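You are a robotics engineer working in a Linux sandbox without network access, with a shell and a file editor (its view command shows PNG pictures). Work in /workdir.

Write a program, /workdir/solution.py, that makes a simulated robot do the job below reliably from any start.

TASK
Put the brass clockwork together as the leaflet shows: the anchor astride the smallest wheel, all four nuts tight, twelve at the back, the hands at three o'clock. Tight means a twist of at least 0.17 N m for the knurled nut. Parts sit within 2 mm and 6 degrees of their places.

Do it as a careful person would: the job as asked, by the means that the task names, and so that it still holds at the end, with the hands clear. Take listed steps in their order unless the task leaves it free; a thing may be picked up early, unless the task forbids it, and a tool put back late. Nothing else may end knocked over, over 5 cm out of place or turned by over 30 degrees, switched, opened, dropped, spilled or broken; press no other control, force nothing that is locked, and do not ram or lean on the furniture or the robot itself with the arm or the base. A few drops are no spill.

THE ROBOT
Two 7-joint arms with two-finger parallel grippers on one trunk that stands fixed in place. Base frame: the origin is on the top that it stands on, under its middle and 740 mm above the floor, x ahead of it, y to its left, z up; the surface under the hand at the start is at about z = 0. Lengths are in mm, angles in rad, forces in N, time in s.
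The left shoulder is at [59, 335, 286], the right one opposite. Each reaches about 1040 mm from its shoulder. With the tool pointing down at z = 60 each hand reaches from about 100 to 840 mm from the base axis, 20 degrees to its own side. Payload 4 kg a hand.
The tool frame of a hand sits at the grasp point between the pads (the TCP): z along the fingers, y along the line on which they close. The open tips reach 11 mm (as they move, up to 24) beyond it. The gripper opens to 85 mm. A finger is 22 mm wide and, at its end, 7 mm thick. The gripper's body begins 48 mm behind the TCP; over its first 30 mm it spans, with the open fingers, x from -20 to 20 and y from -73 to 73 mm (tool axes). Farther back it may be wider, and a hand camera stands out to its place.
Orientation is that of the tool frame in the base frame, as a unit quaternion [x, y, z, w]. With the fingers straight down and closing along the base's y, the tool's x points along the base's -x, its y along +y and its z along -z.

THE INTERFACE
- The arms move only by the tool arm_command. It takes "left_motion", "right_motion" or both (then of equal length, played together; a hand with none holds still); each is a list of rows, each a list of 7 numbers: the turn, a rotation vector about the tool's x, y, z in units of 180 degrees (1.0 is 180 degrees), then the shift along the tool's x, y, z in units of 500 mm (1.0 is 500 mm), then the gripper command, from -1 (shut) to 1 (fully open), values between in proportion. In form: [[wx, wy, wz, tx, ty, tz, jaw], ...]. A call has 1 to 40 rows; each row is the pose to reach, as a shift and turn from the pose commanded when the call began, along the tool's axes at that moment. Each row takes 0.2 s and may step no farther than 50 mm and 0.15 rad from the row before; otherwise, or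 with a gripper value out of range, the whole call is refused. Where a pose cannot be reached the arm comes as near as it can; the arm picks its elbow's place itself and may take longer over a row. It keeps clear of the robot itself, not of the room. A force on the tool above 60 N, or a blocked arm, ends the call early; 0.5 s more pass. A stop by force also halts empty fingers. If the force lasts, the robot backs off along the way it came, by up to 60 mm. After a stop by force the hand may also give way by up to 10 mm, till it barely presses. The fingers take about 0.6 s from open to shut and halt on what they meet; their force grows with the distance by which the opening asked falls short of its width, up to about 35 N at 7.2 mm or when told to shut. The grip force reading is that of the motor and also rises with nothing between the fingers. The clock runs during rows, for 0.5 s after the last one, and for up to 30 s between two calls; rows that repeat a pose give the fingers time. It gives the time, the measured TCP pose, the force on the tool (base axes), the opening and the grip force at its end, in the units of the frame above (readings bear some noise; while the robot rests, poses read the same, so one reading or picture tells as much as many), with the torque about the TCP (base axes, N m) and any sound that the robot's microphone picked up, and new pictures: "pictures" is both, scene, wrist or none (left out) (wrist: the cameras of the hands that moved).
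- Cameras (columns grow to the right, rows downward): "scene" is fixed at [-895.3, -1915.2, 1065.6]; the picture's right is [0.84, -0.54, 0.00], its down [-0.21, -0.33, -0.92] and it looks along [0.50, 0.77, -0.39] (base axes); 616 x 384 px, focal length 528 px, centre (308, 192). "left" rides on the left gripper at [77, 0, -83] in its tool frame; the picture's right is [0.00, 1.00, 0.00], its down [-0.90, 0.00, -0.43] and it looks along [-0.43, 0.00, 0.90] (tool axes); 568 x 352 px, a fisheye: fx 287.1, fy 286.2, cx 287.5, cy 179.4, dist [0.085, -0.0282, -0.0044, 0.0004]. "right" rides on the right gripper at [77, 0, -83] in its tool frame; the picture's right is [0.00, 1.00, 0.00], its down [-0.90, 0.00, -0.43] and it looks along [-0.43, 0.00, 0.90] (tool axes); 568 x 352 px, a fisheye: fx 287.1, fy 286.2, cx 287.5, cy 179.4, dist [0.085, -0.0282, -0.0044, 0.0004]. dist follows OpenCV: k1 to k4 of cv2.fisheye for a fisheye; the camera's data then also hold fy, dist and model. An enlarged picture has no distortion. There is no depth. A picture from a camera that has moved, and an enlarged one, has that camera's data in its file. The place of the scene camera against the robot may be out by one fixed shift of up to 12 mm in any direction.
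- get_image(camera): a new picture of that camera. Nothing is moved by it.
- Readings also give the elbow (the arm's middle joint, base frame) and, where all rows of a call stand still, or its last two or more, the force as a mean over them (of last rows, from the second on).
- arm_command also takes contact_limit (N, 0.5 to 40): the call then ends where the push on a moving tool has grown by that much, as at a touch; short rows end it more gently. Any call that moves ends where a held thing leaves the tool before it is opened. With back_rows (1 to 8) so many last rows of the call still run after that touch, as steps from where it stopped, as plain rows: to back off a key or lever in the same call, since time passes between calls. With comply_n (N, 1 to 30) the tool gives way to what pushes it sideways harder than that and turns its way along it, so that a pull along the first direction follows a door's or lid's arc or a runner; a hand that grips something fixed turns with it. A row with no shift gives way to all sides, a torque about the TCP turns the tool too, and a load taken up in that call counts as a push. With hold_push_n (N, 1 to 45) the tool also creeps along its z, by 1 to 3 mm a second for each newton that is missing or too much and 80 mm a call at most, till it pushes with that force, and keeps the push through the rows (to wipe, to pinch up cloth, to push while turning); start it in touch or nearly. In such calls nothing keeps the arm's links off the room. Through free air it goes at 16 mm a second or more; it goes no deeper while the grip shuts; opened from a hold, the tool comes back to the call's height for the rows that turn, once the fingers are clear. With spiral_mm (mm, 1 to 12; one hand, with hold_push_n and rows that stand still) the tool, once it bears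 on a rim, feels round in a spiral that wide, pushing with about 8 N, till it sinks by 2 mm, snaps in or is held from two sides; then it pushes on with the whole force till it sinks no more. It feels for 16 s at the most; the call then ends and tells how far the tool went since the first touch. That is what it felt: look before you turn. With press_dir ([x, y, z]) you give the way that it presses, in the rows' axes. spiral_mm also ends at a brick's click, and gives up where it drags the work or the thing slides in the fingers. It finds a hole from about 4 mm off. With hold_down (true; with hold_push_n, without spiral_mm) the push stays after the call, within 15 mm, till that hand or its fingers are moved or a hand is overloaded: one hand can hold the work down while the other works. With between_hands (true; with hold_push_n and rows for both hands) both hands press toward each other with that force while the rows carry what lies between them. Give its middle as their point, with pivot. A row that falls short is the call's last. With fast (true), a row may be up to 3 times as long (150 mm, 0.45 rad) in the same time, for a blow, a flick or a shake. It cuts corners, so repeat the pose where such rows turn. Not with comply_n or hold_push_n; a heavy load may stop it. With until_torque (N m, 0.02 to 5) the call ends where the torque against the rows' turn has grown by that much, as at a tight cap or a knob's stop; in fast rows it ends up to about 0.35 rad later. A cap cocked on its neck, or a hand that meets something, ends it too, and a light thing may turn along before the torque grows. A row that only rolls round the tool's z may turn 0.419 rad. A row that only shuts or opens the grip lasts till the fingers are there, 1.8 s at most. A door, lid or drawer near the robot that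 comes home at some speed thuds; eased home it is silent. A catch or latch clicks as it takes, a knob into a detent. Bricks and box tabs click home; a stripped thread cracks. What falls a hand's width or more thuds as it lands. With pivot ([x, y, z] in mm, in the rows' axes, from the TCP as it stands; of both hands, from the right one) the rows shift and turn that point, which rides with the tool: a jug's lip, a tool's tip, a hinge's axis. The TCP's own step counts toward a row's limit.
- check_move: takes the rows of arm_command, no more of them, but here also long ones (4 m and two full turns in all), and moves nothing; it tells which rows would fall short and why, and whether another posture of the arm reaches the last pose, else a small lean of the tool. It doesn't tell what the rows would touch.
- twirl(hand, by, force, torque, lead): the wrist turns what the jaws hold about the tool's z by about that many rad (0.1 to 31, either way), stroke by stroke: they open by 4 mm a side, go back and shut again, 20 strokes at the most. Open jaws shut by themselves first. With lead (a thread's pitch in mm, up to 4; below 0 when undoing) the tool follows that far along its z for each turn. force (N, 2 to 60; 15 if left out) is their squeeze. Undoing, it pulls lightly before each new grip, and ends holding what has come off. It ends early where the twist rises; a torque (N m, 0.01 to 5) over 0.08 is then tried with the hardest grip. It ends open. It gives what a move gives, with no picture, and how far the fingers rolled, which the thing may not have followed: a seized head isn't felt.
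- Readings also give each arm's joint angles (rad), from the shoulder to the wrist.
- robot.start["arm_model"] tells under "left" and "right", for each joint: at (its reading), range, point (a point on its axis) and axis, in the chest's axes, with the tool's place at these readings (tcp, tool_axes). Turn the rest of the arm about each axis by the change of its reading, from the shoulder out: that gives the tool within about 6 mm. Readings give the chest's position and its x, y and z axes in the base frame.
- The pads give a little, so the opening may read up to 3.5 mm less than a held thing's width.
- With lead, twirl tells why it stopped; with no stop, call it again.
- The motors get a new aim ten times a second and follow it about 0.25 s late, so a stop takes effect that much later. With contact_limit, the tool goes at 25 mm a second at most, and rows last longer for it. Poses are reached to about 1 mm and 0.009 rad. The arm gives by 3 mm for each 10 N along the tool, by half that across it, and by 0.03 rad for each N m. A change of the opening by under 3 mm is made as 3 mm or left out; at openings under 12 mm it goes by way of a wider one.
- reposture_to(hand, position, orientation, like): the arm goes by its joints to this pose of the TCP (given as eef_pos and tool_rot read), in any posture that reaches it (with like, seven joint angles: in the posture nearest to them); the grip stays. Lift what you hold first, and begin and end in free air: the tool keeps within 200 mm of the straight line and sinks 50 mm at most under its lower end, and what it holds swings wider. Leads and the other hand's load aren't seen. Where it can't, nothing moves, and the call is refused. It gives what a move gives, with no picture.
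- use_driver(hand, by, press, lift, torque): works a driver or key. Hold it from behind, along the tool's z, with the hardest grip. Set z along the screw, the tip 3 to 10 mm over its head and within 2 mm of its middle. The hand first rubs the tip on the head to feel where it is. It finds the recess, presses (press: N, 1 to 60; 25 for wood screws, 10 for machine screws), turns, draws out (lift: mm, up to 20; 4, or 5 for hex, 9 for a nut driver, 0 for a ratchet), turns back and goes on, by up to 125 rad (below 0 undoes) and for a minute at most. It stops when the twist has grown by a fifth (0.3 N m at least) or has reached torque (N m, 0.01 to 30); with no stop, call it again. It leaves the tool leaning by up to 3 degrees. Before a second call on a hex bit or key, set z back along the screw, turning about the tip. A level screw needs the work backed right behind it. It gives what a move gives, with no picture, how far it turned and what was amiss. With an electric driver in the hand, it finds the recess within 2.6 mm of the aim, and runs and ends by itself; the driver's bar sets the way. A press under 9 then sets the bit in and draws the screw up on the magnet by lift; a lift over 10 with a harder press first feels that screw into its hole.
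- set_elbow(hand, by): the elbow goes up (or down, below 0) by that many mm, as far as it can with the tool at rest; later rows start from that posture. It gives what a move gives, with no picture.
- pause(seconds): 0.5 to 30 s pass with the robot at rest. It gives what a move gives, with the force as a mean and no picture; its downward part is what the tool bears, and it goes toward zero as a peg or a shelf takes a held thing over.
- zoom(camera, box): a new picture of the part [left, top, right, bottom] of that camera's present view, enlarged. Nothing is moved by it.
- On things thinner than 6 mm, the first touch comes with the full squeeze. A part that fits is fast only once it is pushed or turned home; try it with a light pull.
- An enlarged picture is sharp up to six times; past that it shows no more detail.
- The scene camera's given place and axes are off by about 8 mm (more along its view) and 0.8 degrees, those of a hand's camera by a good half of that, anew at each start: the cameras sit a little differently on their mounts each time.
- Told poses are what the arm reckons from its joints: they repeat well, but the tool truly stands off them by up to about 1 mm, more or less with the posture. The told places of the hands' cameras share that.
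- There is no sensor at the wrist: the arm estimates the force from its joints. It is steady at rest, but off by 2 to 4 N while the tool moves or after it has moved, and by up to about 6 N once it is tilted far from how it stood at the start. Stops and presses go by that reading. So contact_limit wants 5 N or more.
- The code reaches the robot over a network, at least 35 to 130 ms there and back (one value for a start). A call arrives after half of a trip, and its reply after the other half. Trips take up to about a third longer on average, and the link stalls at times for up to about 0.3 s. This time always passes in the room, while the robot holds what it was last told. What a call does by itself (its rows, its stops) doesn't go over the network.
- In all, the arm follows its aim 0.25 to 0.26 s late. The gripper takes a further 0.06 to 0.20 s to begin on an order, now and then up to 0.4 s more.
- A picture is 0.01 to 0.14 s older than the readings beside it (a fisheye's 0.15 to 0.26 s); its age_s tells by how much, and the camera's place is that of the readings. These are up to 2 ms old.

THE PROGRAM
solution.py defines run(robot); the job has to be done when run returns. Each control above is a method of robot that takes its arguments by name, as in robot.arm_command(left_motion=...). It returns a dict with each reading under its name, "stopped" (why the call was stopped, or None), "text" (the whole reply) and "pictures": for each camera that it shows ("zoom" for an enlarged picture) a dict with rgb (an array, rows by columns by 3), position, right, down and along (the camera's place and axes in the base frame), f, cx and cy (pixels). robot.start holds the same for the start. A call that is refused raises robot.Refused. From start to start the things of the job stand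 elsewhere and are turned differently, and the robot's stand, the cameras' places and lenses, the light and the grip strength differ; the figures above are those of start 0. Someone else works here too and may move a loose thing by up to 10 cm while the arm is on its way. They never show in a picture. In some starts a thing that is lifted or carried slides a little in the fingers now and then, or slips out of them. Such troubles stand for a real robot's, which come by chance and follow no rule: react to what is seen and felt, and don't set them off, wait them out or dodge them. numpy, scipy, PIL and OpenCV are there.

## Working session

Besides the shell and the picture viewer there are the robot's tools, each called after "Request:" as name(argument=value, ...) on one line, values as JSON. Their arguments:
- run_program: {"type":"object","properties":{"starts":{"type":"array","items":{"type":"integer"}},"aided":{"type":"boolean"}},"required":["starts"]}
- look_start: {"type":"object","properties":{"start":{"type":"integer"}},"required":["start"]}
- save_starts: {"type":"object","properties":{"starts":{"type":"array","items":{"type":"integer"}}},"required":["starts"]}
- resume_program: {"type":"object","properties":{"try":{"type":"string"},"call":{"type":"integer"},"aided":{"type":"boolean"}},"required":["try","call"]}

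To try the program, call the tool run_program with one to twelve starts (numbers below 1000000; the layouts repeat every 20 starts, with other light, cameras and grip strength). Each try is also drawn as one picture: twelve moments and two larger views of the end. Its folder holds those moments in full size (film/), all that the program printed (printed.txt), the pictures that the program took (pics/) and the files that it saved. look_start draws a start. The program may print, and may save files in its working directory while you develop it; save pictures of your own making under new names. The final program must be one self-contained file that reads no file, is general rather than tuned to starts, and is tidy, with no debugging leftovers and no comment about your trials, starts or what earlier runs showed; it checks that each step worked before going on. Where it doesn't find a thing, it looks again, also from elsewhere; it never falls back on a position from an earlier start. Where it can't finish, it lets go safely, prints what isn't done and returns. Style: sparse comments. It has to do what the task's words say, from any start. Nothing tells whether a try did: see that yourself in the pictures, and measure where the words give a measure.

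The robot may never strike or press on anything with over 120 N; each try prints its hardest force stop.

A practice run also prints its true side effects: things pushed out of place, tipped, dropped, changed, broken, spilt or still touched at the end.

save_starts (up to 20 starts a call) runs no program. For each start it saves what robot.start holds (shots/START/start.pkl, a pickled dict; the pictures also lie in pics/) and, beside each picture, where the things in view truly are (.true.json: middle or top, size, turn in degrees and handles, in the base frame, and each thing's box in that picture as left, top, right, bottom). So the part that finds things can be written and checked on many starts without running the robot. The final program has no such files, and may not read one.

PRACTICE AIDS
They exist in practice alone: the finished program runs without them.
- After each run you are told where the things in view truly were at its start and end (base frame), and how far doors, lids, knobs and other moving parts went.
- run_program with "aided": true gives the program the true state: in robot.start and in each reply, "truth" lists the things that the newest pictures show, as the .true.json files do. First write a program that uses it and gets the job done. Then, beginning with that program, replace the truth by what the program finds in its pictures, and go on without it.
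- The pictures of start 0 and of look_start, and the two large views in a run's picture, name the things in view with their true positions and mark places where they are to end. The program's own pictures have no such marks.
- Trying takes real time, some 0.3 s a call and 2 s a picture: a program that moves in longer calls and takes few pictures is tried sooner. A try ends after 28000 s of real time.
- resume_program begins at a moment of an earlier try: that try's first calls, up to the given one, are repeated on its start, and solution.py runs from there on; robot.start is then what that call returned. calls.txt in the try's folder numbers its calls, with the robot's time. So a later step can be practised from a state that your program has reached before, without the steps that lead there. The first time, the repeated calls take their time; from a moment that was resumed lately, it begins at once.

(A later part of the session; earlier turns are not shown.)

```bash
cd /workdir && cat src/f_arm.py src/e_search.py
```

```text
# ---------------------------------------------------------------- an arm and its camera

FLIP = np.diag([1.0, -1.0, -1.0])
JOINT_AXES = np.array([(0, 0, 1)] + [(0, 1, 0), (0, 0, -1)] * 3)
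GRAIN = np.array([1, 1, 1, 300, 300, 300])
TABLE_GREEN = np.array([100, 138, 110]) / 255


class Setback(Exception):
    """A step did not work; the job goes back to looking."""


class Refusal(Setback):
    """The robot would not take an order; nothing has moved."""


class Slip(Setback):
    """What was held has left the fingers."""


def pointing_down(yaw, lean=(0, 0, 0)):
    return pose(turn=lean)[:3, :3] @ yawed(yaw)[:3, :3] @ FLIP


def told_camera(picture):
    u, _, vt = np.linalg.svd(np.c_[picture['right'], picture['down'], picture['along']])
    return pose(picture['position'], u @ vt)


def straight(A, B, shift=40.0, turn=0.13):
    step = gap(A, B)
    count = int(max(1, np.ceil(norm(step[:3]) / shift), np.ceil(norm(step[3:]) / turn)))
    return [nudged(A, step * (k + 1) / count) for k in range(count)]


def paced(poses, shift=42.0, turn=0.135):
    """Rows along a line of poses that start and end slowly."""
    steps = [gap(A, B) for A, B in zip(poses, poses[1:])]
    marks = np.cumsum([0] + [max(norm(s[:3]) / shift, norm(s[3:]) / turn, 1e-6) for s in steps])
    speeds = [0.4, 0.4]
    while sum(speeds) < marks[-1]:
        speeds.insert(len(speeds) // 2, 0.75 if len(speeds) < 4 else 1.0)
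    rows = []
    for mark in np.cumsum(speeds) / sum(speeds) * marks[-1]:
        k = min(np.searchsorted(marks, mark), len(steps)) - 1
        rows.append(nudged(poses[k], steps[k] * (mark - marks[k]) / (marks[k + 1] - marks[k])))
    return rows


class Arm:
    def __init__(self, robot, readings, side):
        self.robot, self.readings, self.side = robot, readings, side
        self.sign = 1 if side == 'left' else -1
        self.mirror = np.array([-self.sign, 1] * 3 + [-self.sign])
        self.base = np.r_[robot.start['arm_model'][side]['point'][0][:2], 0]
        self.shoulder = self.base + SHOULDER_HEIGHT * UP
        self.lens = robot.start['pictures'][side]
        self.camera_in_tool = inv(self.tool) @ told_camera(self.lens)
        self.mount, self.gains, self.calibrated = np.eye(4), np.ones(3), False
        self.width, self.load, self.load_in_tool, self.load_width = 85.0, None, None, 0.0
        self.mishaps = []

    def reading(self, name):
        return self.readings[f'{self.side}_{name}']

    @property
    def tool(self):
        return pose(self.reading('eef_pos'), Rotation.from_quat(self.reading('tool_rot')).as_matrix())

    @property
    def opening(self):
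        return self.reading('grip_width')

    @property
    def empty(self):
        return self.opening < 0.4 * self.load_width

    # Shape and reach

    def joints(self, T):
        """Elbow and wrist for tool poses, with the elbow up."""
        wrist = T[..., :3, 3] - HAND * T[..., :3, 2]
        span, line = norm(wrist - self.shoulder, axis=-1, keepdims=True), unit(wrist - self.shoulder)
        along = np.clip((span ** 2 + UPPER_ARM ** 2 - FOREARM ** 2) / (2 * span), 0, UPPER_ARM)
        return self.shoulder + along * line + np.sqrt(UPPER_ARM ** 2 - along ** 2) * unit(UP - line[..., 2:] * line), wrist

    def posture(self, T):
        """The joint angles for tool poses, with the elbow up."""
        elbow, wrist = self.joints(T)
        azimuth, forearm = heading(wrist - self.shoulder), unit(wrist - elbow)
        upper, fore = (np.arctan2(dot(v, flat(azimuth)), v[..., 2]) for v in (elbow - self.shoulder, forearm))
        side = flat(azimuth + PI / 2)
        R = np.stack([np.cross(side, forearm), side, forearm], -2) @ (T @ yawed(PI))[..., :3, :3]
        twist, roll = heading(R[..., 2]), heading(R[..., 2, :] * (-1, 1, 0))
        return self.mirror * np.stack([azimuth, upper, 0 * roll, wrap(fore - upper), -twist, tilt_of(R), -roll], -1)

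    def tool_at(self, angles):
        T = pose(self.shoulder)
        for angle, axis, length in zip(angles * self.mirror, JOINT_AXES, (0, UPPER_ARM, 0, FOREARM, 0, HAND, 0)):
            T = T @ pose(turn=angle * axis) @ pose(length * UP)
        return T @ yawed(PI)

    def strain(self, T):
        """How awkward tool poses are; infinite where the arm cannot take them."""
        T = np.asarray(T)
        angles = np.moveaxis(self.posture(T), -1, 0)
        inward, (twist, hinge, roll) = angles[0], np.abs(angles[4:])
        out = self.joints(T)[1] - self.shoulder
        span = norm(out, axis=-1)
        within = ((252 < span) & (span < 722) & (norm(out[..., :2], axis=-1) > 140) & (-2.9 < inward) & (inward < 1.6)
                  & (twist < 2.2) & (0.08 < hinge) & (hinge < 1.95) & (roll < 2.6))
        cost = ((roll / 2) ** 4 + 0.2 * roll + (twist / 1.7) ** 4 + ramp(span, 660, 722) + ramp(hinge, 0.3, 0.05)
                + ramp(-self.sign * T[..., 1, 3], 0, 330))
        return np.where(within, cost, np.inf)

    def reaches(self, T):
        return np.isfinite(self.strain(T)).all()

    def hand(self, T=None):
        T = self.tool if T is None else T
        bodies = [(gripper(self.opening), T)]
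        return bodies + [(self.load.kind.shape, T @ self.load_in_tool)] if self.load else bodies

    def limbs(self, T=None):
        elbow, wrist = self.joints(self.tool if T is None else T)
        if T is None:
            elbow = np.array(self.reading('elbow'), float)
        return [link(self.shoulder, elbow), link(elbow, wrist)]

    def polar(self, T):
        """Azimuth, radius, height, roll and lean of a tool pose about this arm's base."""
        out = T[:3, 3] - self.base
        azimuth, lean = heading(out), swing(-UP, T[:3, 2])
        roll = wrap(heading(pose(turn=-lean)[:3, :3] @ T[:3, 0]) - azimuth)
        return np.r_[azimuth, norm(out[:2]), out[2], roll, carry(yawed(-azimuth), lean)[:2]]

    def from_polar(self, c):
        return yawed(c[0], self.base) @ pose((c[1], 0, c[2]), pointing_down(c[3], (c[4], c[5], 0)))

    def legs(self, stops):
        """Lines of poses through the stops, each with whether the joints sweep it or the tool goes straight."""
        drift = self.reading('joint angles') - self.posture(self.tool)
        for A, B in zip([self.tool, *stops], stops):
            a, b = self.posture(A) + drift, self.posture(B)
            plain = np.abs(b - self.posture(A))[::2].max() < 0.05 or np.abs(b - a)[::2].max() < 0.45
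            if plain and (self.reaches(straight(A, B, 25)) or not self.reaches(A)):
                yield False, straight(A, B, 25)
                continue
            drift, off = 0, gap(self.tool_at(a), A)
            pieces = int(abs(b[0] - a[0]) / 1.2) + 1
            count = int(np.abs((b - a) * (24, 24, 8, 16, 8, 12, 6)).max() / pieces) + 1
            for shares in np.linspace(0, 1, pieces * count + 1)[1:].reshape(pieces, count):
                yield True, [nudged(self.tool_at(a + (b - a) * s), off * (1 - s)) for s in shares]

    def detours(self, goal, random):
        """Stops on the way to the goal, the low and direct ways first."""
        yield []
        for rise in (0, 35, 75, 130, 200, 280):
            level = max(self.tool[2, 3], goal[2, 3]) + rise
            up, over = (shifted(T, (level - T[2, 3]) * UP) for T in (self.tool, goal))
            a, b = self.polar(up), self.polar(over)
            drawn_in = ([np.r_[c[0], radius, c[2:]] for c in (a, b)] for radius in (280, 180))
            for bends in ([], [np.r_[b[0], a[1:]]], [np.r_[a[0], b[1:]]], *drawn_in):
                yield [up, *map(self.from_polar, bends), over]
        for _ in range(60):
            up, over = (T @ pose((0, 0, -random.choice((0, 40, 90)))) for T in (self.tool, goal))
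            a, b = self.polar(up), self.polar(over)
            via = a + (b - a) * random.random(6)
            via[1:3], via[4:] = random.uniform((250, 170), (560, 450)), 0
            yield [up, self.from_polar(via), over]

    def routes(self, goal, random):
        for stops in self.detours(goal, random):
            stops = [B for A, B in zip([self.tool, *stops], stops) if norm(gap(A, B) * GRAIN) > 2]
            stops = [T for T in stops if norm(gap(T, goal) * GRAIN) > 2] + [goal]
            if self.reaches(stops):
                yield list(self.legs(stops))

    # Moving

    def call(self, name, **arguments):
        try:
            reply = getattr(self.robot, name)(**arguments)
        except self.robot.Refused as refusal:
            raise Refusal(f'{name} was refused: {refusal}')
        self.readings.update(reply)
        if self.load:
            self.load.T = self.tool @ self.load_in_tool
            if self.empty:
                raise Slip(f'the {self.load.kind.name} left the fingers')
        return reply

    def rows(self, poses):
        back, jaw = inv(self.tool), float(np.clip(self.width / 42.5 - 1, -1, 1))
        return [[*map(float, np.r_[rotvec(back @ T) / PI, (back @ T)[:3, 3] / 500]), jaw] for T in poses]

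    def send(self, poses, **options):
        """Runs through the poses; gives the reason if something stopped the arm."""
        while poses:
            count = 40 if options else 20
            batch, poses = poses[:count], poses[count:]
            reply = self.call('arm_command', **{self.side + '_motion': self.rows(batch)}, pictures='none', **options)
            if reply['stopped']:
                return reply['stopped']
            miss = gap(self.tool, batch[-1])
            if 'hold_push_n' not in options and (norm(miss[:3]) > 14 or norm(miss[3:]) > 0.06):
                return 'the arm fell short'
        return None

    def follow(self, line):
        rows = paced(line)
        stop = self.send(rows + [rows[-1]] * 2)
        if stop:
            self.mishaps.append(line[-1])
            raise Setback(stop)

    def sweep(self, line):
        """Goes by the joints to the line's end, which also keeps the elbow up."""
        T = line[-1]
        try:
            stop = self.call('reposture_to', hand=self.side, position=T[:3, 3].tolist(), like=self.posture(T).tolist(),
                             orientation=Rotation.from_matrix(T[:3, :3]).as_quat().tolist())['stopped']
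        except Refusal:
            return self.follow([self.tool, *line])
        if stop:
            raise Setback(stop)

    def move(self, goal):
        self.follow([self.tool, goal])

    def settle(self, goal, within):
        """Takes out what is left between the measured pose and the goal."""
        for _ in range(3):
            miss = gap(self.tool, goal)
            if norm(miss[:3]) < within and norm(miss[3:]) < 0.012:
                break
            self.move(goal)

    def set_fingers(self, width):
        if width == self.width and abs(width - self.opening) < 3:
            return
        self.width = width
        self.call('arm_command', **{self.side + '_motion': self.rows([self.tool] * 4)}, pictures='none')

    # Looking

    def zoom(self, box):
        picture = self.robot.zoom(camera=self.side, box=[float(x) for x in box])['pictures']['zoom']
        return View(picture, told_camera(picture) @ self.mount, self.gains, self.hand()[:1])

    def look(self, point, radius):
        """An enlarged view of what lies within the radius of a point."""
        p = carry(inv(self.tool @ self.camera_in_tool @ self.mount), point)
        lens, size = self.lens, np.array(self.lens['rgb'].shape[1::-1])
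        uv = cv2.fisheye.distortPoints((p[:2] / p[2]).reshape(1, 1, 2), np.diag([lens['f'], lens['fy'], 1.0]),
                                       np.array(lens['dist'], float)).ravel() + (lens['cx'], lens['cy'])
        uv = np.clip(uv, 12, size - 12)
        half = np.minimum(max(47, lens['f'] * np.arctan(radius / norm(p))), np.minimum(uv, size - uv))
        return self.zoom([*(uv - half), *(uv + half)])

    def look_wide(self):
        return self.zoom([0, 0, *self.lens['rgb'].shape[1::-1]])

    def balance_colours(self, view):
        hue, sat, val = cv2.split(cv2.cvtColor(view.rgb, cv2.COLOR_RGB2HSV))
        green = (hue > 68) & (hue < 190) & (sat > 0.1) & (val > 0.18) & view.downward
        if green.mean() > 0.05:
            self.gains = self.gains * TABLE_GREEN / np.median(view.rgb[green], axis=0)

    def gaze(self, point, R, distance, slant=0.2, aside=0.0):
        """The tool pose from which the camera sees a point at this distance, slant rad off the tool's axis."""
        sight = unit(np.array([-np.tan(slant), np.tan(aside), 1]))
        return pose(point - R @ (CAMERA_AT + distance * sight), R)


# ---------------------------------------------------------------- finding things

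@functools.lru_cache(None)
def stances(kind):
    """The ways in which a thing may rest, upright first, each with its middle over the origin."""
    def rested(turn, lean=0, roll=0):
        T = yawed(turn) @ pose(turn=(0, lean, 0)) @ yawed(roll)
        return shifted(T, -carry(T, kind.shape.middle) * (1, 1, 0) - lowest([(kind.shape, T)]) * UP)

    count = max(1, round(kind.period / np.clip(8 / kind.shape.radius, 0.08, 0.26)))
    return ([rested(kind.period * k / count) for k in range(count)],
            [rested(PI * k / 10, *lean) for k in range(20) for lean in kind.leans])


class Search:
    """What the known things leave unexplained in a view, and templates matched to that."""

    def __init__(self, view, scene, ground, on_table):
        self.view, self.scene, self.ground, self.on_table = view, list(scene), ground, on_table
        self.uv = np.dstack(np.meshgrid(*(np.arange(0, n, 2.0) for n in view.size)))
        self.rays = view.rays(self.uv).reshape(-1, 3)
        self.paints = view.paints[::2, ::2]
        self.depth = np.full(len(self.rays), np.inf)
        self.paint = np.full(len(self.rays), TABLE)
        self.explain(self.scene + view.hiding)

    def explain(self, bodies):
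        depth, paint, _ = cast(bodies, self.view.eye, self.rays)
        nearer = depth < self.depth
        self.depth[nearer], self.paint[nearer] = depth[nearer], paint[nearer]
        shape = self.paints.shape[:2]
        paint, reach = self.paint.reshape(shape), np.ones((5, 5), np.uint8)
        known = np.dstack([cv2.dilate((paint == k).astype(np.uint8), reach) for k in range(SHINY + 1)])
        self.loose = np.maximum(0, self.paints - (self.paints * known).max(2, keepdims=True)) * (1 - known[..., SHINY:])
        self.loose[..., TABLE] = self.loose[..., SHINY] = 0
        level = np.where(np.isfinite(self.depth), self.view.eye[2] + self.depth * self.rays[:, 2], -1)
        self.level = level.reshape(shape).astype(np.float32)

    def seeds(self, kind):
        """Places where enough unexplained paint of the kind's colour lies together."""
        height = kind.shape.middle[2]
        scale = 2 * (self.view.eye[2] - height) / max(0.5, -self.view.camera[2, 2]) / self.view.f
        size = 0.5 * kind.shape.radius / scale
        mass = cv2.GaussianBlur(self.loose[..., kind.paint] * (self.rays[:, 2] < -0.35).reshape(self.uv.shape[:2]),
                                (0, 0), size, borderType=cv2.BORDER_CONSTANT)
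        peaks = (mass == ndimage.maximum_filter(mass, 2 * int(size) + 1)) & (mass > 0.04)
        spots = []
        for uv in self.uv[peaks][np.argsort(-mass[peaks])]:
            for level in (TOP, DECK, 0):
                spot = self.view.onto(uv, level + height)
                if self.ground(spot) >= level:
                    break
            if self.on_table(spot) > -0.5 * kind.shape.radius:
                spots.append(spot)
        return spots[:10]

    def match(self, kind, poses, seed, slack=0.6):
        """The best of the poses shifted near the seed, and its quality up to 1."""
        view, radius = self.view, kind.shape.radius
        step = radius / 15
        n = int(15 / max(0.5, unit(view.eye - seed)[2])) + 3
        m = n + int(15 * slack)
        cells = np.dstack([*np.mgrid[-m:m + 1, -m:m + 1], np.zeros((2 * m + 1,) * 2)]) * step + seed
        uv = view.project(cells)
        blur = max(0.3, 0.2 * step * view.f / norm(view.eye - seed))
        used = {WHITE if paint == SHINY else paint for paint in kind.shape.paint}
        patch = {k: view.sample(cv2.GaussianBlur(self.loose[..., k], (0, 0), blur), uv / 2) for k in used}
        seen = (view.shows(uv) & (view.sample(self.level, uv / 2) < seed[2] + 3 + 5 * (kind in WHEELS)))
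        seen = seen.astype(np.float32)
        rays = unit(cells[m - n:m + n + 1, m - n:m + n + 1].reshape(-1, 3) - view.eye)

        def total(image, mask):
            return cv2.matchTemplate(image, mask.astype(np.float32), cv2.TM_CCORR)

        best, floor = (-1.0, None), self.ground(seed)
        for T in poses:
            T = shifted(T, (*seed[:2], floor))
            paint = cast([(kind.shape, T)], view.eye, rays)[1].reshape(2 * n + 1, -1)
            on = (paint != TABLE) & (paint != SHINY)
            ring = ndimage.binary_dilation(paint != TABLE, iterations=2) & (paint == TABLE)
            shown = total(seen, on)
            quality = sum(total(patch[k] * seen, paint == k) for k in used) / (shown + 1e-3)
            quality -= 0.8 * total(patch[kind.paint] * seen, ring) / (total(seen, ring) + 1e-3)
            quality *= ramp(shown / max(1, on.sum()), *((0.1, 0.3) if radius > 85 else (0.5, 0.85)))
            i = np.unravel_index(quality.argmax(), quality.shape)
            if quality[i] > best[0]:
                best = quality[i], shifted(T, (np.r_[i, m - n] - (m - n)) * step)
        return best

    def best(self, kind, seed, leaning):
        """A fitted thing of this kind near the seed, if there is one."""
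        poses = stances(kind)[leaning]
        quality, T = self.match(kind, poses, seed) if poses else (0, None)
        if quality < 0.25:
            return None
        quality, T = self.match(kind, poses, np.r_[carry(T, kind.shape.middle)[:2], seed[2]], 0.2)
        if quality < 0.3:
            return None
        size = kind.shape.radius / 15 * self.view.f / norm(self.view.eye - seed)
        lean = 0.15 if leaning else 0.03 if kind in (PLATE, *WHEELS) else 0.003
        settings = ([8, 8, 3 if lean > 0.01 else 0.5, lean, lean, 0.2], self.scene,
                    np.geomspace(max(3, 1.5 * size), 2, 5), 4)
        found = fit([self.view], kind.shape, T, *settings)
        if found.share < 0.72 and not kind.reversible and kind.under:
            over = fit([self.view], kind.shape, flipped(kind, found.T, self.view.eye, self.ground(seed)), *settings)
            found = over if over.share > found.share + 0.1 else found
        thing = Thing(kind, found.T, (quality + found.share) / 2)
        if kind not in PARTS:
            return thing if self.on_table(thing.middle) > 0 and (kind is not TRAY or thing.score > 0.62) else None
        if not self.view.shows(self.view.project(carry(thing.T, kind.shape.skin))).all():
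            thing.score *= 0.88
        return thing

    def find(self, wanted):
        """Things of the wanted kinds (listed once for each that is missing), the surest first."""
        wanted, found = list(wanted), []
        for leanings, needed in (((False,), SURE), ((False, True), 0.5)):
            offers = [self.best(kind, seed, leaning) for kind in dict.fromkeys(wanted)
                      for seed in self.seeds(kind) for leaning in leanings]
            for thing in sorted(filter(None, offers), key=lambda thing: -thing.score):
                if thing.score < needed:
                    break
                if thing.kind in wanted and all(norm(thing.middle - other.middle) > 20 for other in found):
                    found.append(thing)
                    wanted.remove(thing.kind)
                    self.scene.append(thing.body)
                    self.explain([thing.body])
        return found


def find_leaflet(views, on_table):
    """The leaflet's pose, from the longest straight border of white on green well inside the table."""
    points, inward = [], []
    for view in views:
        green, white = (cv2.GaussianBlur(view.paints[..., k], (0, 0), 1.5) for k in (TABLE, WHITE))
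        v, u = np.nonzero((green > 0.4) & (white > 0.25) & view.downward)
        uv, slope = np.c_[u, v].astype(float), np.dstack(np.gradient(green)[::-1])[v, u]
        points.append(view.onto(uv, 0))
        inward.append(view.onto(uv - unit(slope), 0) - points[-1])
    points, inward = np.vstack(points), np.vstack(inward)
    inside = np.array([on_table(p) > 70 for p in points], bool)
    points, inward, best = points[inside], inward[inside], (32, None)
    for angle in np.arange(0, 2 * PI, 0.015):
        local = carry(yawed(-angle), points[inward @ flat(angle) > 0])
        if len(local) < 50:
            continue
        cells = np.histogram2d(local[:, 0], local[:, 1], 240, [(-1200, 1200)] * 2)[0] > 0
        cells = cells[1:] | cells[:-1]
        lengths = ndimage.uniform_filter1d(cells.astype(float), 42, axis=1) * 42
        i, j = np.unravel_index(lengths.argmax(), lengths.shape)
        if lengths[i, j] > best[0]:
            near = (np.abs(local[:, :2] - (10 * i - 1190, 10 * j - 1200)) < (10, 230)).all(1)
            best = lengths[i, j], carry(yawed(angle), local[near]), angle
    if best[1] is None:
        return None
    *along, x, y = cv2.fitLine(best[1][:, :2].astype(np.float32), cv2.DIST_HUBER, 0, 0.1, 0.001).ravel()
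    foot = yawed(best[2] + wrap(heading(np.array(along)) - PI / 2 - best[2], PI), (x, y, 0))
    ends = np.percentile(carry(inv(foot), best[1])[:, 1], (0.5, 99.5))
    return foot @ pose((0, ends.mean(), 0))
```

```bash
cd /workdir && cat src/g_bench.py
```

```text
# ---------------------------------------------------------------- knowing the bench and getting about on it

class Bench:
    """Both arms and what they have seen so far."""

    def __init__(self, robot):
        self.readings = dict(robot.start)
        self.arms = [Arm(robot, self.readings, side) for side in ('left', 'right')]
        self.things, self.outline, self.wall = [], None, []
        self.random, self.shake = np.random.default_rng(0), 0.0

    def other(self, arm):
        return self.arms[arm is self.arms[0]]

    def all_of(self, kind):
        return [thing for thing in self.things if thing.kind is kind]

    def one(self, kind):
        return next(iter(self.all_of(kind)), None)

    def wanted(self, kinds):
        """The kinds, once for each thing that has not been made out for sure."""
        return [kind for kind in kinds for _ in range(kind.count - sum(t.score >= SURE for t in self.all_of(kind)))]

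    def bodies(self, *without):
        return [thing.body for thing in self.things if thing not in without]

    def fixed(self, without=None):
        return [(POLE, np.eye(4))] + [(COLUMN, pose(arm.base)) for arm in self.arms if arm is not without] + self.wall

    def tall(self, arm):
        """What this arm's hand has to keep well clear of."""
        return self.fixed() + [(SHOULDER, pose(self.other(arm).base))]

    def backdrop(self, arm, *without):
        """All that may show in this arm's pictures."""
        other = self.other(arm)
        return self.bodies(*without) + self.fixed() + other.limbs() + other.hand()[:1] + arm.limbs()

    def on_table(self, point):
        """Distance from the table's edge, below zero beyond it."""
        return cv2.pointPolygonTest(self.outline, (float(point[0]), float(point[1])), True)

    def ground(self, point):
        """Height of what a thing lying here would rest on."""
        plate = self.one(PLATE)
        supports = [(plate, TOP)] if plate and plate.seated else []
        supports += [(self.one(TRAY), 8), (self.one(BLOCK), DECK)]
        supports += [(self.one(REST), 6)] if self.wanted([PLATE]) else []
        for thing, level in supports:
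            if thing and (np.abs(carry(inv(thing.T), point)[:2]) < thing.kind.shape.high[:2]).all():
                return level
        return 0

    # Moving

    def room(self, arm, T):
        """Clearance of the arm at a pose, less a reserve towards the tall things."""
        hand = arm.hand(T)
        return min(clearance(hand, self.bodies(arm.load)), clearance(hand, self.tall(arm), 40) - 10,
                   clearance(arm.limbs(T), self.fixed(arm)))

    def elbow_room(self, arm, line, T=None):
        """Clearance of an arm along a line of poses from the other one, as it stands or at T."""
        other = self.other(arm)
        rival = other.limbs(T) + other.hand(T)
        return min(clearance(arm.hand(P) + arm.limbs(P), rival, 120) for P in line[::-2])

    def passable(self, arm, line):
        floor = min(70, lowest(arm.hand(line[0])), lowest(arm.hand(line[-1]))) - 3
        needed = min(10, self.room(arm, line[0]) - 1, self.room(arm, line[-1]) - 1)
        return (all(lowest(arm.hand(T)) > floor for T in line[1:])
                and all(self.room(arm, T) > needed for T in line[1:]))

    def travel(self, arm, goal, yielding=True):
        """Takes the hand to a pose through free air; the other arm makes way if it has to."""
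        for legs in arm.routes(goal, self.random) if self.room(arm, goal) > 0 else ():
            line = [arm.tool] + [T for _, leg in legs for T in leg]
            if not self.passable(arm, line):
                continue
            if yielding and self.make_way(arm, line):
                yielding = False
            if self.elbow_room(arm, line) > min(12, self.elbow_room(arm, line[:1]) - 1):
                for by_joints, leg in legs:
                    arm.sweep(leg) if by_joints else arm.move(leg[-1])
                return
        raise Setback(f'no free way for the {arm.side} arm')

    def make_way(self, arm, line):
        return self.elbow_room(arm, line) < 60 and self.park(self.other(arm), [arm.tool, *line])

    def perches(self, arm):
        """Free poses high up round the arm's base, the handiest first."""
        spots = sorted(itertools.product(np.arange(-0.6, 2.6, 0.15), (190, 310, 480)),
                       key=lambda spot: abs(spot[0] - 0.6) + abs(spot[1] - 310) / 150)
        poses = (arm.from_polar([arm.sign * azimuth, radius, 320, 0, 0, 0]) for azimuth, radius in spots)
        return (T for T in poses if self.room(arm, T) > 12)

    def park(self, arm, line):
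        """Lifts the arm away, clear of a line of the other hand's poses; tells whether it moved."""
        other, offers = self.other(arm), []
        for T in self.perches(arm):
            offers.append((self.elbow_room(other, line, T) + self.room(arm, T) - 30, T))
            if offers[-1][0] > 85:
                break
        for room, T in sorted(offers, key=lambda offer: -offer[0])[:4]:
            if room > self.elbow_room(other, line):
                with contextlib.suppress(Setback):
                    self.travel(arm, T, False)
                    return True
        return False

    def withdraw(self, arm, least=0):
        """Lifts the hand straight up until it is clear of everything."""
        T = arm.tool
        for rise in range(0, 160, 8):
            above = shifted(arm.tool, rise * UP)
            if rise > 64 and not arm.reaches(above):
                break
            T = above
            if rise >= least and lowest(arm.hand(T)) > 60 and clearance(arm.hand(T), self.bodies(arm.load)) > 10:
                break
        if T[2, 3] > arm.tool[2, 3] + 1:
            arm.move(T)

    def viewpoints(self, arm, point, distance):
        """Free poses from which the camera sees a point, the handiest first."""
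        azimuth, now = heading(point - arm.base), arm.polar(arm.tool)
        ways = np.array(list(itertools.product(np.arange(-2.4, 2.5, 0.4), (0, -0.25, 0.25), (0, -0.25, 0.25, -0.5, -0.75))))
        poses = [arm.gaze(point, pointing_down(azimuth + roll, carry(yawed(azimuth), (side, out, 0))), distance)
                 for roll, side, out in ways]
        costs = arm.strain(poses) + 3 * norm(ways[:, 1:], axis=1) + 0.2 * np.abs(ways[:, 0] - now[3])
        costs += self.shake * self.random.random(len(costs))
        return (poses[k] for k in np.argsort(costs) if np.isfinite(costs[k]) and self.room(arm, poses[k]) > 15)

    def visit(self, point, distance):
        """Brings the camera of a free hand over the point and gives its arm."""
        for arm in sorted(self.arms, key=lambda arm: (arm.load is not None, abs(norm((point - arm.base)[:2]) - 420))):
            for T in itertools.islice(self.viewpoints(arm, point, distance), 3):
                try:
                    self.travel(arm, T)
                    return arm
                except Slip:
                    raise
                except Setback as setback:
                    print(f'Viewpoint given up: {setback}')
        raise Setback('no viewpoint is free')

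    # Looking

    def discover(self, arm, view, kinds=KINDS):
        """Brings the loose things up to date with a view and adds the missing ones that it shows."""
        for thing in self.things:
            if thing.kind is BLOCK or thing.seated or any(thing is arm.load for arm in self.arms):
                continue
            others = self.backdrop(arm, thing)
            presence = view.presence(*thing.body, others)
            if presence is None or unit(view.eye - thing.middle)[2] < 0.55:
                continue
            found = fit([view], *thing.body, (2, 2, 0.1, 1e-3, 1e-3, 0.03 if thing.kind.period else 1e-3), others, (5, 3, 2))
            if presence < 0.2:
                thing.score = 0
            elif found.share > 0.5 and thing.score >= SURE:
                thing.T = found.T
            elif thing.kind in PARTS:
                thing.score = max(0.4, 0.8 * min(thing.score, SURE))
        if self.wanted(kinds):
            doubtful = [thing for thing in self.things if thing.score < SURE]
            search = Search(view, self.backdrop(arm, *doubtful), self.ground, self.on_table)
            for group in ((BLOCK,), (TRAY, PLATE, DIAL), (REST,), PARTS):
                for thing in search.find(self.wanted([kind for kind in group if kind in kinds])):
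                    self.admit(thing)
        self.things = [thing for thing in self.things if thing.score]

    def admit(self, new):
        """Takes in a find unless better ones leave no room for it."""
        if new.kind not in PARTS:
            new.score = 1.0
        rivals = [old for old in self.things if old.score < SURE and norm(old.middle - new.middle) < 20]
        if any(old.score > new.score for old in rivals):
            return
        for old in rivals:
            self.things.remove(old)
            if old.kind is new.kind:
                old.T, old.score, old.oriented = new.T, new.score, new.oriented
                new = old
        self.things.append(new)
        if len(self.all_of(new.kind)) > new.kind.count:
            self.things.remove(min(self.all_of(new.kind), key=lambda thing: thing.score))

    def widen_outline(self, view):
        """Grows the table's outline by the large green patches of a view."""
        green = ((view.paints[..., TABLE] > 0.8) & view.downward).astype(np.uint8)
        green = cv2.morphologyEx(cv2.morphologyEx(green, cv2.MORPH_OPEN, np.ones((3, 3))), cv2.MORPH_CLOSE, np.ones((5, 5)))
        patches = cv2.findContours(green, cv2.RETR_EXTERNAL, cv2.CHAIN_APPROX_NONE)[0]
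        points = [view.onto(patch[:, 0].astype(float), 0)[:, :2] for patch in patches if cv2.contourArea(patch) > 2500]
        if self.outline is not None:
            points.append(self.outline[:, 0])
        if points:
            self.outline = cv2.convexHull(np.vstack(points).astype(np.float32))

    def get_bearings(self):
        """Finds the table, the leaflet and the block from high up."""
        for arm in self.arms:
            arm.balance_colours(arm.look_wide())
        for step in range(8):
            views = [(arm, arm.look_wide()) for arm in self.arms]
            for arm, view in views:
                self.widen_outline(view)
            foot = None if self.wall else find_leaflet([view for _, view in views], self.on_table)
            if foot is not None:
                self.wall = [(LEAFLET, foot @ LEAFLET_LEAN), (WALL, foot)]
            for arm, view in views:
                self.discover(arm, view, [BLOCK])
            if self.wall and self.one(BLOCK):
                return
            for arm in self.arms:
                azimuth = arm.sign * (-0.35, -0.1)[step % 2]
                with contextlib.suppress(Setback):
                    self.travel(arm, arm.from_polar([azimuth, 300 + 40 * step, 380, arm.sign * (step % 4 - 1.5), 0, 0]))
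        if not self.one(BLOCK):
            raise Setback('the block is nowhere in sight')

    def fit_block(self, arm, view):
        """Fits the bare block, also which way round it stands."""
        block = self.one(BLOCK)
        settings = (6, 6, 6, 0.02, 0.02, 0.03), self.backdrop(arm, block)
        found = fit_about(12, [view], *block.body, *settings, (20, 14, 8, 5, 3, 2, 2))
        pins = Shape(sum(map(pin, PINS), []))
        turns = [found.T @ yawed(turn) for turn in SQUARE]
        shares = [fit([view], pins, T, (1, 1, 1, 1e-3, 1e-3, 1e-3), settings[1], (4, 2)).share for T in turns]
        return fit([view], BLOCK.shape, turns[np.argmax(shares)], *settings, (5, 3, 2, 2))

    def calibrate(self, arm):
        """Finds how the camera sits on the hand from views of the block on several sides."""
        block = self.one(BLOCK)
        offers, taken, sightings = list(itertools.islice(self.viewpoints(arm, block.middle, 290), 90)), [], []
        for _ in range(6 if offers else 0):
            taken.append(max(offers, key=lambda T: min((norm(gap(T, P)[3:] * (2, 2, 1)) for P in taken), default=0)))
        taken.sort(key=lambda T: -arm.polar(T)[3] * arm.polar(arm.tool)[3])
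        for T, distance in zip(taken, itertools.cycle((310, 215))):
            nearer = arm.gaze(block.middle, T[:3, :3], distance)
            try:
                self.travel(arm, nearer if arm.reaches(nearer) and self.room(arm, nearer) > 15 else T)
            except Setback:
                continue
            view = arm.look(block.middle, 135)
            found = self.fit_block(arm, view)
            print(f'calibrate {arm.side} share {found.share:.2f}', gap(block.T, found.T) * (1, 1, 1, 1e3, 1e3, 1e3))  # dev
            if found.share > 0.55:
                sightings.append((view.camera @ inv(arm.mount), inv(view.camera) @ found.T, found.info))
                arm.mount, block.T, miss = solve_mount(sightings)
        if len(sightings) < 4 or miss > 10:
            raise Setback(f'the {arm.side} camera did not see the block well enough')
        arm.calibrated = True
        print(arm.side, gap(np.eye(4), arm.mount) * [1, 1, 1, 1e3, 1e3, 1e3], miss)  # dev

    def survey(self, kinds, scale=1.0):
        """Looks over the table patch by patch until all things of these kinds are made out."""
        spots = [np.array([x, y, 0]) for x in np.arange(130, 900, 315 * scale) for y in np.arange(-560, 620, 350 * scale)]
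        spots = [spot for spot in spots if self.on_table(spot) > -60]
        spots.sort(key=lambda spot: (norm(spot - self.one(BLOCK).middle) > 420, spot[1] < 0, spot[0]))
        for spot in spots:
            if not self.wanted(kinds):
                return
            with contextlib.suppress(Setback):
                arm = self.visit(spot + self.random.normal(0, 20 * self.shake, 3) * (1, 1, 0), 430 * scale)
                view = arm.look(spot, 265 * scale)
                self.widen_outline(view)
                self.discover(arm, view)

    def search_near(self, point, kinds):
        """Looks for wanted things round a point, from two sides if need be."""
        for distance in (260, 340):
            if self.wanted(kinds):
                arm = self.visit(point + self.random.normal(0, 15, 3) * (1, 1, 0), distance)
                self.discover(arm, arm.look(point, 0.6 * distance))

    def shift_work(self, shift):
        """Notes that the block, with all that is seated on it, stands elsewhere than thought."""
        for thing in self.things:
            if thing.seated or thing.kind is BLOCK:
                thing.T = shift @ thing.T

    def track_block(self):
        """Finds the block anew after it has been moved."""
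        block = self.one(BLOCK)
        work = [block] + [thing for thing in self.things if thing.seated]
        for distance in (380, 430, 330):
            spot = block.middle + self.random.normal(0, 20, 3) * (1, 1, 0)
            arm = self.visit(spot, distance)
            search = Search(arm.look(spot, 245), self.backdrop(arm, *work), lambda point: 0, self.on_table)
            for found in search.find([BLOCK]):
                return self.shift_work(squared(found.T, block.T) @ inv(block.T))
        raise Setback('the block is not in sight')
```

```bash
cd /workdir && cat mock.py q7.py mk.py x_main.py devtail.py ed.py mk_all; ls; nproc
```

```text
"""kinematic mock with perfect vision: mock.py ck.pkl [slip rate] [seed]"""
from dev import *
import dev, sys, time, traceback
LOG=[]
def quiet(*a): LOG.append(' '.join(map(str,a)))
dev.print=quiet
def put(arm,T):
    R=arm.readings; s=arm.side
    R[s+'_eef_pos']=T[:3,3].copy(); R[s+'_tool_rot']=Rotation.from_matrix(T[:3,:3]).as_quat()
    R[s+'_joint angles']=arm.posture(T); R[s+'_elbow']=arm.joints(T)[0]
def call(self,name,**a):
    R=self.readings; s=self.side; reply={'stopped':None,'fingers rolled':16}
    if name=='arm_command':
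        rows=a[s+'_motion']; start=self.tool
        P=[start@pose(np.array(r[3:6])*500,np.array(r[:3])*PI) for r in rows]
        for T in P:
            sp=norm(self.joints(T)[1]-self.shoulder)
            if not 235<sp<731: quiet('!! out of reach',s,round(sp),self.polar(T)); break
        put(self,P[-1]); w=(rows[-1][6]+1)*42.5
        R[s+'_grip_width']=w if w>1 else getattr(self,'mock_width',0)
        R['time']+=0.2*len(rows)+0.5
    elif name=='reposture_to':
        j=np.array(R[s+'_joint angles']); put(self,pose(a['position'],Rotation.from_quat(a['orientation']).as_matrix()))
        R['time']+=1+3*np.abs(j-R[s+'_joint angles']).max()
    elif name=='twirl': reply['stopped']='torque asked for'
    if self.load:
        self.load.T=self.tool@self.load_in_tool
        if self.empty: raise Slip('slip')
    return reply
Arm.call=call
Arm.look=lambda *a:None
def stance_list(kind):
    if kind in WHEELS:
        lv=kind.flip[2,3]/2-1.5; R=kind.radius
        lean=np.arctan2(lv,R-6) if kind is not WHEELS[0] else 0
        return [0,lean,lean,PI-np.arctan2(47-lv,R-6),PI]
    return {ANCHOR:[0,1.5,1.5,1.15,1.9],PILLAR:[0,PI/2,PI/2],NUT:[0,0,PI/2],HOUR:[0,0,PI],MINUTE:[0,0,PI]}.get(kind,[0])
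class Mock(Job):
    rate=0; limbo=None
    def land(self,thing,tilt,spread):
        k=thing.kind; c=thing.middle*(1,1,0)
        for n in range(400):
            T=yawed(self.rnd.uniform(0,7))@pose(turn=(0,tilt,0))@yawed(self.rnd.uniform(0,7) if k is not ANCHOR else self.rnd.choice([PI/2,-PI/2]))
            p=c+self.rnd.normal(0,spread+n/4,3)*(1,1,0)
            T=shifted(T,p-carry(T,k.shape.middle)*(1,1,0)+(min(8,self.ground(p))+0.3-lowest([(k.shape,T)]))*UP)
            if self.on_table(p)>40 and clearance([(k.shape,T)],self.bodies(thing)+self.fixed(),1)>0.1: break
        t=Thing(k,T); t.oriented=True; self.limbo.append(t); quiet('landed',k.name,t.middle.round(),'tilt %.2f'%tilt)
    def discover(self,arm,view,kinds=None):
        self.things+=self.limbo; self.limbo=[]
    def examine(self,arm,thing,views,reach=3): thing.oriented=True; thing.score=1; return True
    def gauge(self,arm): return True
    def sight_seat(self,arm,step): return np.eye(4)
    def sight_block(self,arm): return True
    def lower(self,arm,goal,marks,force=6):
        h=6.4 if arm.load and arm.load.kind is NUT and goal[2,3]>60 else 0
        arm.move(shifted(goal,h*UP)); return h
    def close_on(self,arm,thing,grip,back):
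        arm.mock_width=grip.width-1
        ok=super().close_on(arm,thing,grip,back)
        if ok and thing.kind is not BLOCK and self.rnd.random()<self.rate:
            self.withdraw(arm,30); self.land(thing,self.rnd.choice(stance_list(thing.kind)),30); arm.readings[arm.side+'_grip_width']=0; raise Slip('slip')
        return ok
    def let_go(self,arm,thing):
        super().let_go(arm,thing)
        if tilt_of(thing.T)>0.1:
            quiet('tipped at %.2f'%tilt_of(thing.T))
            k=thing.kind; self.land(thing,stance_list(k)[1] if k in WHEELS+[ANCHOR,PILLAR] else 0 if tilt_of(thing.T)<1.15 else PI/2,8)
def load(ck):
    n=int(os.path.dirname(ck).split('start')[-1].split('_')[0]); d=loadr(ck)
    b=Mock(Fake(n)); b.limbo=[]
    for name,T,seated,oriented in d['things']:
        t=Thing(KINDS_[name],T); t.seated,t.oriented=seated,True; b.things.append(t)
    for k in b.wanted([k for k in KINDS if k in PARTS]):
        t=[t for t in tt.things(n%20) if t['name']==k.name][0]; T=yawed(np.radians(t['yaw']))
        if t['tilt']>80: T=yawed(-2.77+PI/2+PI)@pose(turn=(0,PI/2,0))@yawed(-2.62)
        b.things.append(Thing(k,shifted(T,t['centre']-carry(T,k.shape.middle))))
    for t in b.things:
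        if t.kind is TRAY and n==76: t.T=yawed(0.07,(300,-15,0))
        if t.kind is TRAY and n==77: t.T=yawed(2.15,(836,87,0))
    b.outline=d['outline']; b.wall=[(LEAFLET,d['wall']@LEAFLET_LEAN),(WALL,d['wall'])]
    for a in b.arms: put(a,a.tool)
    return b
def play(ck,rate=0,seed=0):
    b=load(ck); b.rate=rate; b.rnd=np.random.default_rng(seed); LOG.clear(); t0=time.time(); end='done'; step=None
    try:
        with contextlib.suppress(Setback): b.persist(b.face_leaflet,attempts=2)
        for n,step in enumerate(b.steps):
            quiet('==',n); b.persist(b.assemble,step,attempts=8)
            if step.kind is NUT: step.screwed=30; b.persist(b.tighten,step,attempts=2)
            step.done=True
    except Setback as e: end='FAILED '+step.kind.name
    except Exception: end=traceback.format_exc()
    b.stand_down()
    return b,end,time.time()-t0
if __name__=='__main__':
    rate=float(os.environ.get('RATE',0)); seed=int(os.environ.get('SEED',0))
    for ck in sys.argv[1:]:
        b,end,t=play(ck,rate,seed)
        print('##',ck,end,'cpu %.0f sim %.0f'%(t,b.readings['time']),'relays',sum('last False' in l for l in LOG),flush=True)
        last=None; n=''
        for l in LOG:
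            if l.startswith('=='): n=l
            if os.environ.get('V') or (l.startswith(('Setback','!!','View','tipped')) and 'slip' not in l and l!=last): print('   ',n if 'n' in dir() else '',l[:130])
            if l.startswith(('Setback','View')): last=l
from mock import *
import mock
b=load('runs/027_start116/ck_8.pkl'); d=loadr('runs/027_start116/ck_8.pkl'); step=b.steps[8]
thing=[t for t in b.all_of(PILLAR) if not t.seated][0]; seats=b.seats(step); sys.stdout.write("\n");__builtins__.print(seats[0,:3,3])
for arm in b.arms:
  for grip in {g.family:g for g in grips(PILLAR,True)}.values():
    Ts=seats@grip.held; line=lambda T:[T @ pose((0, 0, -back)) for back in (0, 18, 45)] + [shifted(T, 25 * UP), shifted(T, 65 * UP)]
    out=[]
    for T in Ts:
        s=arm.strain(line(T)).max()
        if np.isfinite(s):
            hands=[(gripper(32),P) for P in line(T)]
            out.append((s,clearance(hands,b.bodies(thing),10),clearance(hands,b.fixed(),50),clearance(hands,b.tall(arm),50),clearance(arm.limbs(T),b.fixed(arm),25)))
    sys.stdout.write("\n");__builtins__.print(arm.side,grip.family,np.array(out).T.round(0))
"""mk.py [last step] [run dir] [checkpoint]"""
import sys,subprocess,re,os
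last=int(sys.argv[1]) if len(sys.argv)>1 else 99; blob=b''; calls=0
if len(sys.argv)>3:
    blob=open(f'{sys.argv[2]}/ck_{sys.argv[3]}.pkl','rb').read()
    calls=int(re.findall(rf'checkpoint {sys.argv[3]} after call (\d+)',open(sys.argv[2]+'/log.txt').read())[-1]); print('resume at call',calls)
open('x_cfg.py','w').write(f'\nBLOB={blob!r}\nCALLS={calls}\nLAST={last}\nSKIP=()\n'+os.environ.get('X','')+'\n')
subprocess.run(['./build.sh','devtail.py','x_cfg.py','x_main.py'])

def run(robot):
    robot = _Count(robot)
    try:
        if BLOB:
            b = restore(robot, BLOB); _C[0] = CALLS
        else:
            b = Job(robot)
            b.persist(b.prepare, attempts=8)
            show(b)
            checkpoint(b, 'S')
        try:
            if not any(s.done for s in b.steps):
                with contextlib.suppress(Setback):
                    b.persist(b.face_leaflet, attempts=6)
            for n, step in enumerate(b.steps[:LAST]):
                if not step.done and n not in SKIP:
                    checkpoint(b, n)
                    b.do(step)
            checkpoint(b, LAST)
            _say('ALL DONE')
        except Setback as e:
            print('Giving up', e); _say('GAVE UP', step.kind.name, e)
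        b.stand_down()
    except Exception:
        print(_tb.format_exc()); _say(_tb.format_exc()[-100:])


# ---- dev hooks
import pickle as _pk, time as _time, traceback as _tb
np.set_printoptions(precision=2, suppress=True, linewidth=200)
_B = [None]; _N = [0]
def _log(*a):
    t = _B[0].arms[0].readings['time'] if _B[0] else 0
    with open('log.txt', 'a') as f:
        f.write(f'{t:6.1f} {_time.time() - _T0:5.0f} ' + ' '.join(str(x) for x in a) + '\n')
_T0 = _time.time()
_say = print
print = _log
_init = Bench.__init__
def _i(self, robot):
    _init(self, robot); _B[0] = self
Bench.__init__ = _i
_zoom = Arm.zoom
def _z(self, box):
    picture = self.robot.zoom(camera=self.side, box=[float(x) for x in box])['pictures']['zoom']
    b = _B[0]; _N[0] += 1
    import sys
    who = [f.name for f in _tb.extract_stack()[:-1] if f.name not in ('look', 'look_wide', 'look_at', '<listcomp>')][-1]
    d = dict(picture={**picture, 'rgb': cv2.imencode('.png', picture['rgb'])[1]}, side=self.side, who=who, readings={k: v for k, v in self.readings.items() if k not in ('pictures', 'truth')},
             arms=[(a.mount, a.gains, a.width, b.things.index(a.load) if a.load in b.things else None, a.load_in_tool) for a in b.arms],
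             things=[(t.kind.name, t.T, t.seated) for t in b.things], scores=[t.score for t in b.things], outline=b.outline, wall=b.wall[1][1] if b.wall else None)
    _pk.dump(d, open(f'v{_N[0]:03d}.pkl', 'wb'))
    _log(f'   [v{_N[0]:03d} {who} {self.side}]')
    return View(picture, told_camera(picture) @ self.mount, self.gains, self.hand()[:1])
Arm.zoom = _z
def show(b):
    for t in b.things:
        print(f'  {t.kind.name:13s}', t.middle.round(1), 'yaw %.0f tilt %.0f' % (np.degrees(heading(t.T[:3, 0])), np.degrees(tilt_of(t.T))), 'score %.2f' % getattr(t, 'score', 0))
def checkpoint(b, name):
    _pk.dump(dict(arms=[(a.mount, a.gains, a.width, b.things.index(a.load) if a.load in b.things else None, a.load_in_tool, a.camera_in_tool) for a in b.arms],
                  things=[(t.kind.name, t.T, t.seated, t.oriented) for t in b.things], outline=b.outline, wall=b.wall[1][1], arm_model=b.arms[0].robot.start['arm_model'],
                  pictures={a.side: {**a.lens, 'rgb': np.zeros(a.lens['rgb'].shape[:2] + (0,))} for a in b.arms},
                  steps=[b.things.index(s.part) if s.part in b.things else None for s in b.steps], scores=[t.score for t in b.things],
                  widths=[a.load_width for a in b.arms], state=[(s.screwed, s.done) for s in b.steps]), open(f'ck_{name}.pkl', 'wb'))
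    print(f'== checkpoint {name} after call {_C[0]}')
_C = [0]
class _Count:
    def __init__(s, r): s._r = r; s.start = r.start; s.Refused = r.Refused
    def __getattr__(s, n):
        f = getattr(s._r, n)
        def g(**k):
            _C[0] += 1
            return f(**k)
        return g
def restore(robot, blob):
    d = _pk.loads(blob); robot.start = dict(robot.start); robot.start['arm_model'] = d['arm_model']; robot.start['pictures'] = d['pictures']
    b = Job(robot); K = {k.name: k for k in [*PARTS, BLOCK, TRAY, REST]}
    for name, T, seated, oriented in d['things']:
        t = Thing(K[name], T); t.seated, t.oriented = seated, oriented; b.things.append(t)
    for a, (m, g, w, l, H, c) in zip(b.arms, d['arms']):
        a.mount, a.gains, a.width, a.load, a.load_in_tool, a.camera_in_tool = m, g, w, (None if l is None else b.things[l]), H, c
    b.outline = d['outline']; b.wall = [(LEAFLET, d['wall'] @ LEAFLET_LEAN), (WALL, d['wall'])]
    for s, k in zip(b.steps, d['steps']): s.part = None if k is None else b.things[k]
    for t, x in zip(b.things, d.get('scores', ())): t.score = x
    for a, x in zip(b.arms, d.get('widths', ())): a.load_width = x
    for s, x in zip(b.steps, d.get('state', ())): s.screwed, s.done = x
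    return b
_send = Arm.send
def _s(self, poses, **options):
    start = self.tool
    stop = _send(self, poses, **options)
    if stop and not options:
        _log('   !!', self.side, stop, '| from', self.polar(start), 'to', self.polar(poses[-1]), 'got', self.polar(self.tool), 'joints', self.reading('joint angles'), 'elbow', self.reading('elbow'),
             'model elbow', self.joints(self.tool)[0].round(), self.readings['text'][:200].replace('\n', ' '))
    return stop
Arm.send = _s
_call = Arm.call
def _c(self, name, **a):
    try:
        return _call(self, name, **a)
    except Refusal as e:
        _log('   !!', self.side, e, self.polar(self.tool), a.get('position')); raise
Arm.call = _c
_move = Arm.move
def _m(self, goal):
    g0 = gap(self.tool, goal)
    _move(self, goal)
    if VERBOSE: _log('      move', g0 * [1, 1, 1, 1e3, 1e3, 1e3], '->', gap(self.tool, goal) * [1, 1, 1, 1e3, 1e3, 1e3])
Arm.move = _m
VERBOSE = False
def sub(f,a,b):
    f=f if '/' in f else __import__('glob').glob(f'/workdir/src/{f}_*.py')[0]
    s=open(f).read(); assert s.count(a)==1,(f,a,s.count(a)); open(f,'w').write(s.replace(a,b))
def between(f,a,b,new):
    f=__import__('glob').glob(f'/workdir/src/{f}_*.py')[0]
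    s=open(f).read(); assert s.count(a)==1,(f,a); i=s.index(a); j=s.index(b,i+1) if b else len(s); open(f,'w').write(s[:i]+new+s[j:])
#!/bin/bash
# mock on all checkpoints in cks/, two at a time
ls -d ${@:-cks/*}| sed 's#$#/ck_S.pkl#' | xargs -P2 -n1 sh -c 'timeout 280 python mock.py $0 > /tmp/m_$(basename $(dirname $0)).txt 2>&1 || echo "## $0 TIMEOUT" > /tmp/m_$(basename $(dirname $0)).txt'
for d in $(ls -d ${@:-cks/*}); do grep -v ' turn: ' /tmp/m_$(basename $d).txt | cut -c1-130 | uniq | head -${N:-7}; done
build.sh
cks
dev.py
devtail.py
ed.py
geo.py
lg
lib0.py
lib1.py
mk.py
mk_all
mock.py
mont.py
pics
pk.py
q1.py
q2.py
q3.py
q4.py
q5.py
q6.py
q7.py
rect.py
runs
sb
shots
solution.py
src
src_ctx4
start0
t1.py
t2.py
t3.py
t4.py
t5.py
t6.py
t7.py
t8.py
t9.py
tt.py
u1.py
u2.py
v
w1.py
w10.py
w2.py
w3.py
w4.py
w5.py
w6.py
w7.py
w8.py
w9.py
x_cfg.py
x_elbow.py
x_exp.py
x_main.py
x_probe.py
x_survey.py
x_turn.py
x_wide.py
y1.py
z1.py
z10.py
z11.py
z12.py
z13.py
z2.py
z3.py
z4.py
z5.py
z6.py
z7.py
z8.py
z9.py
2
```

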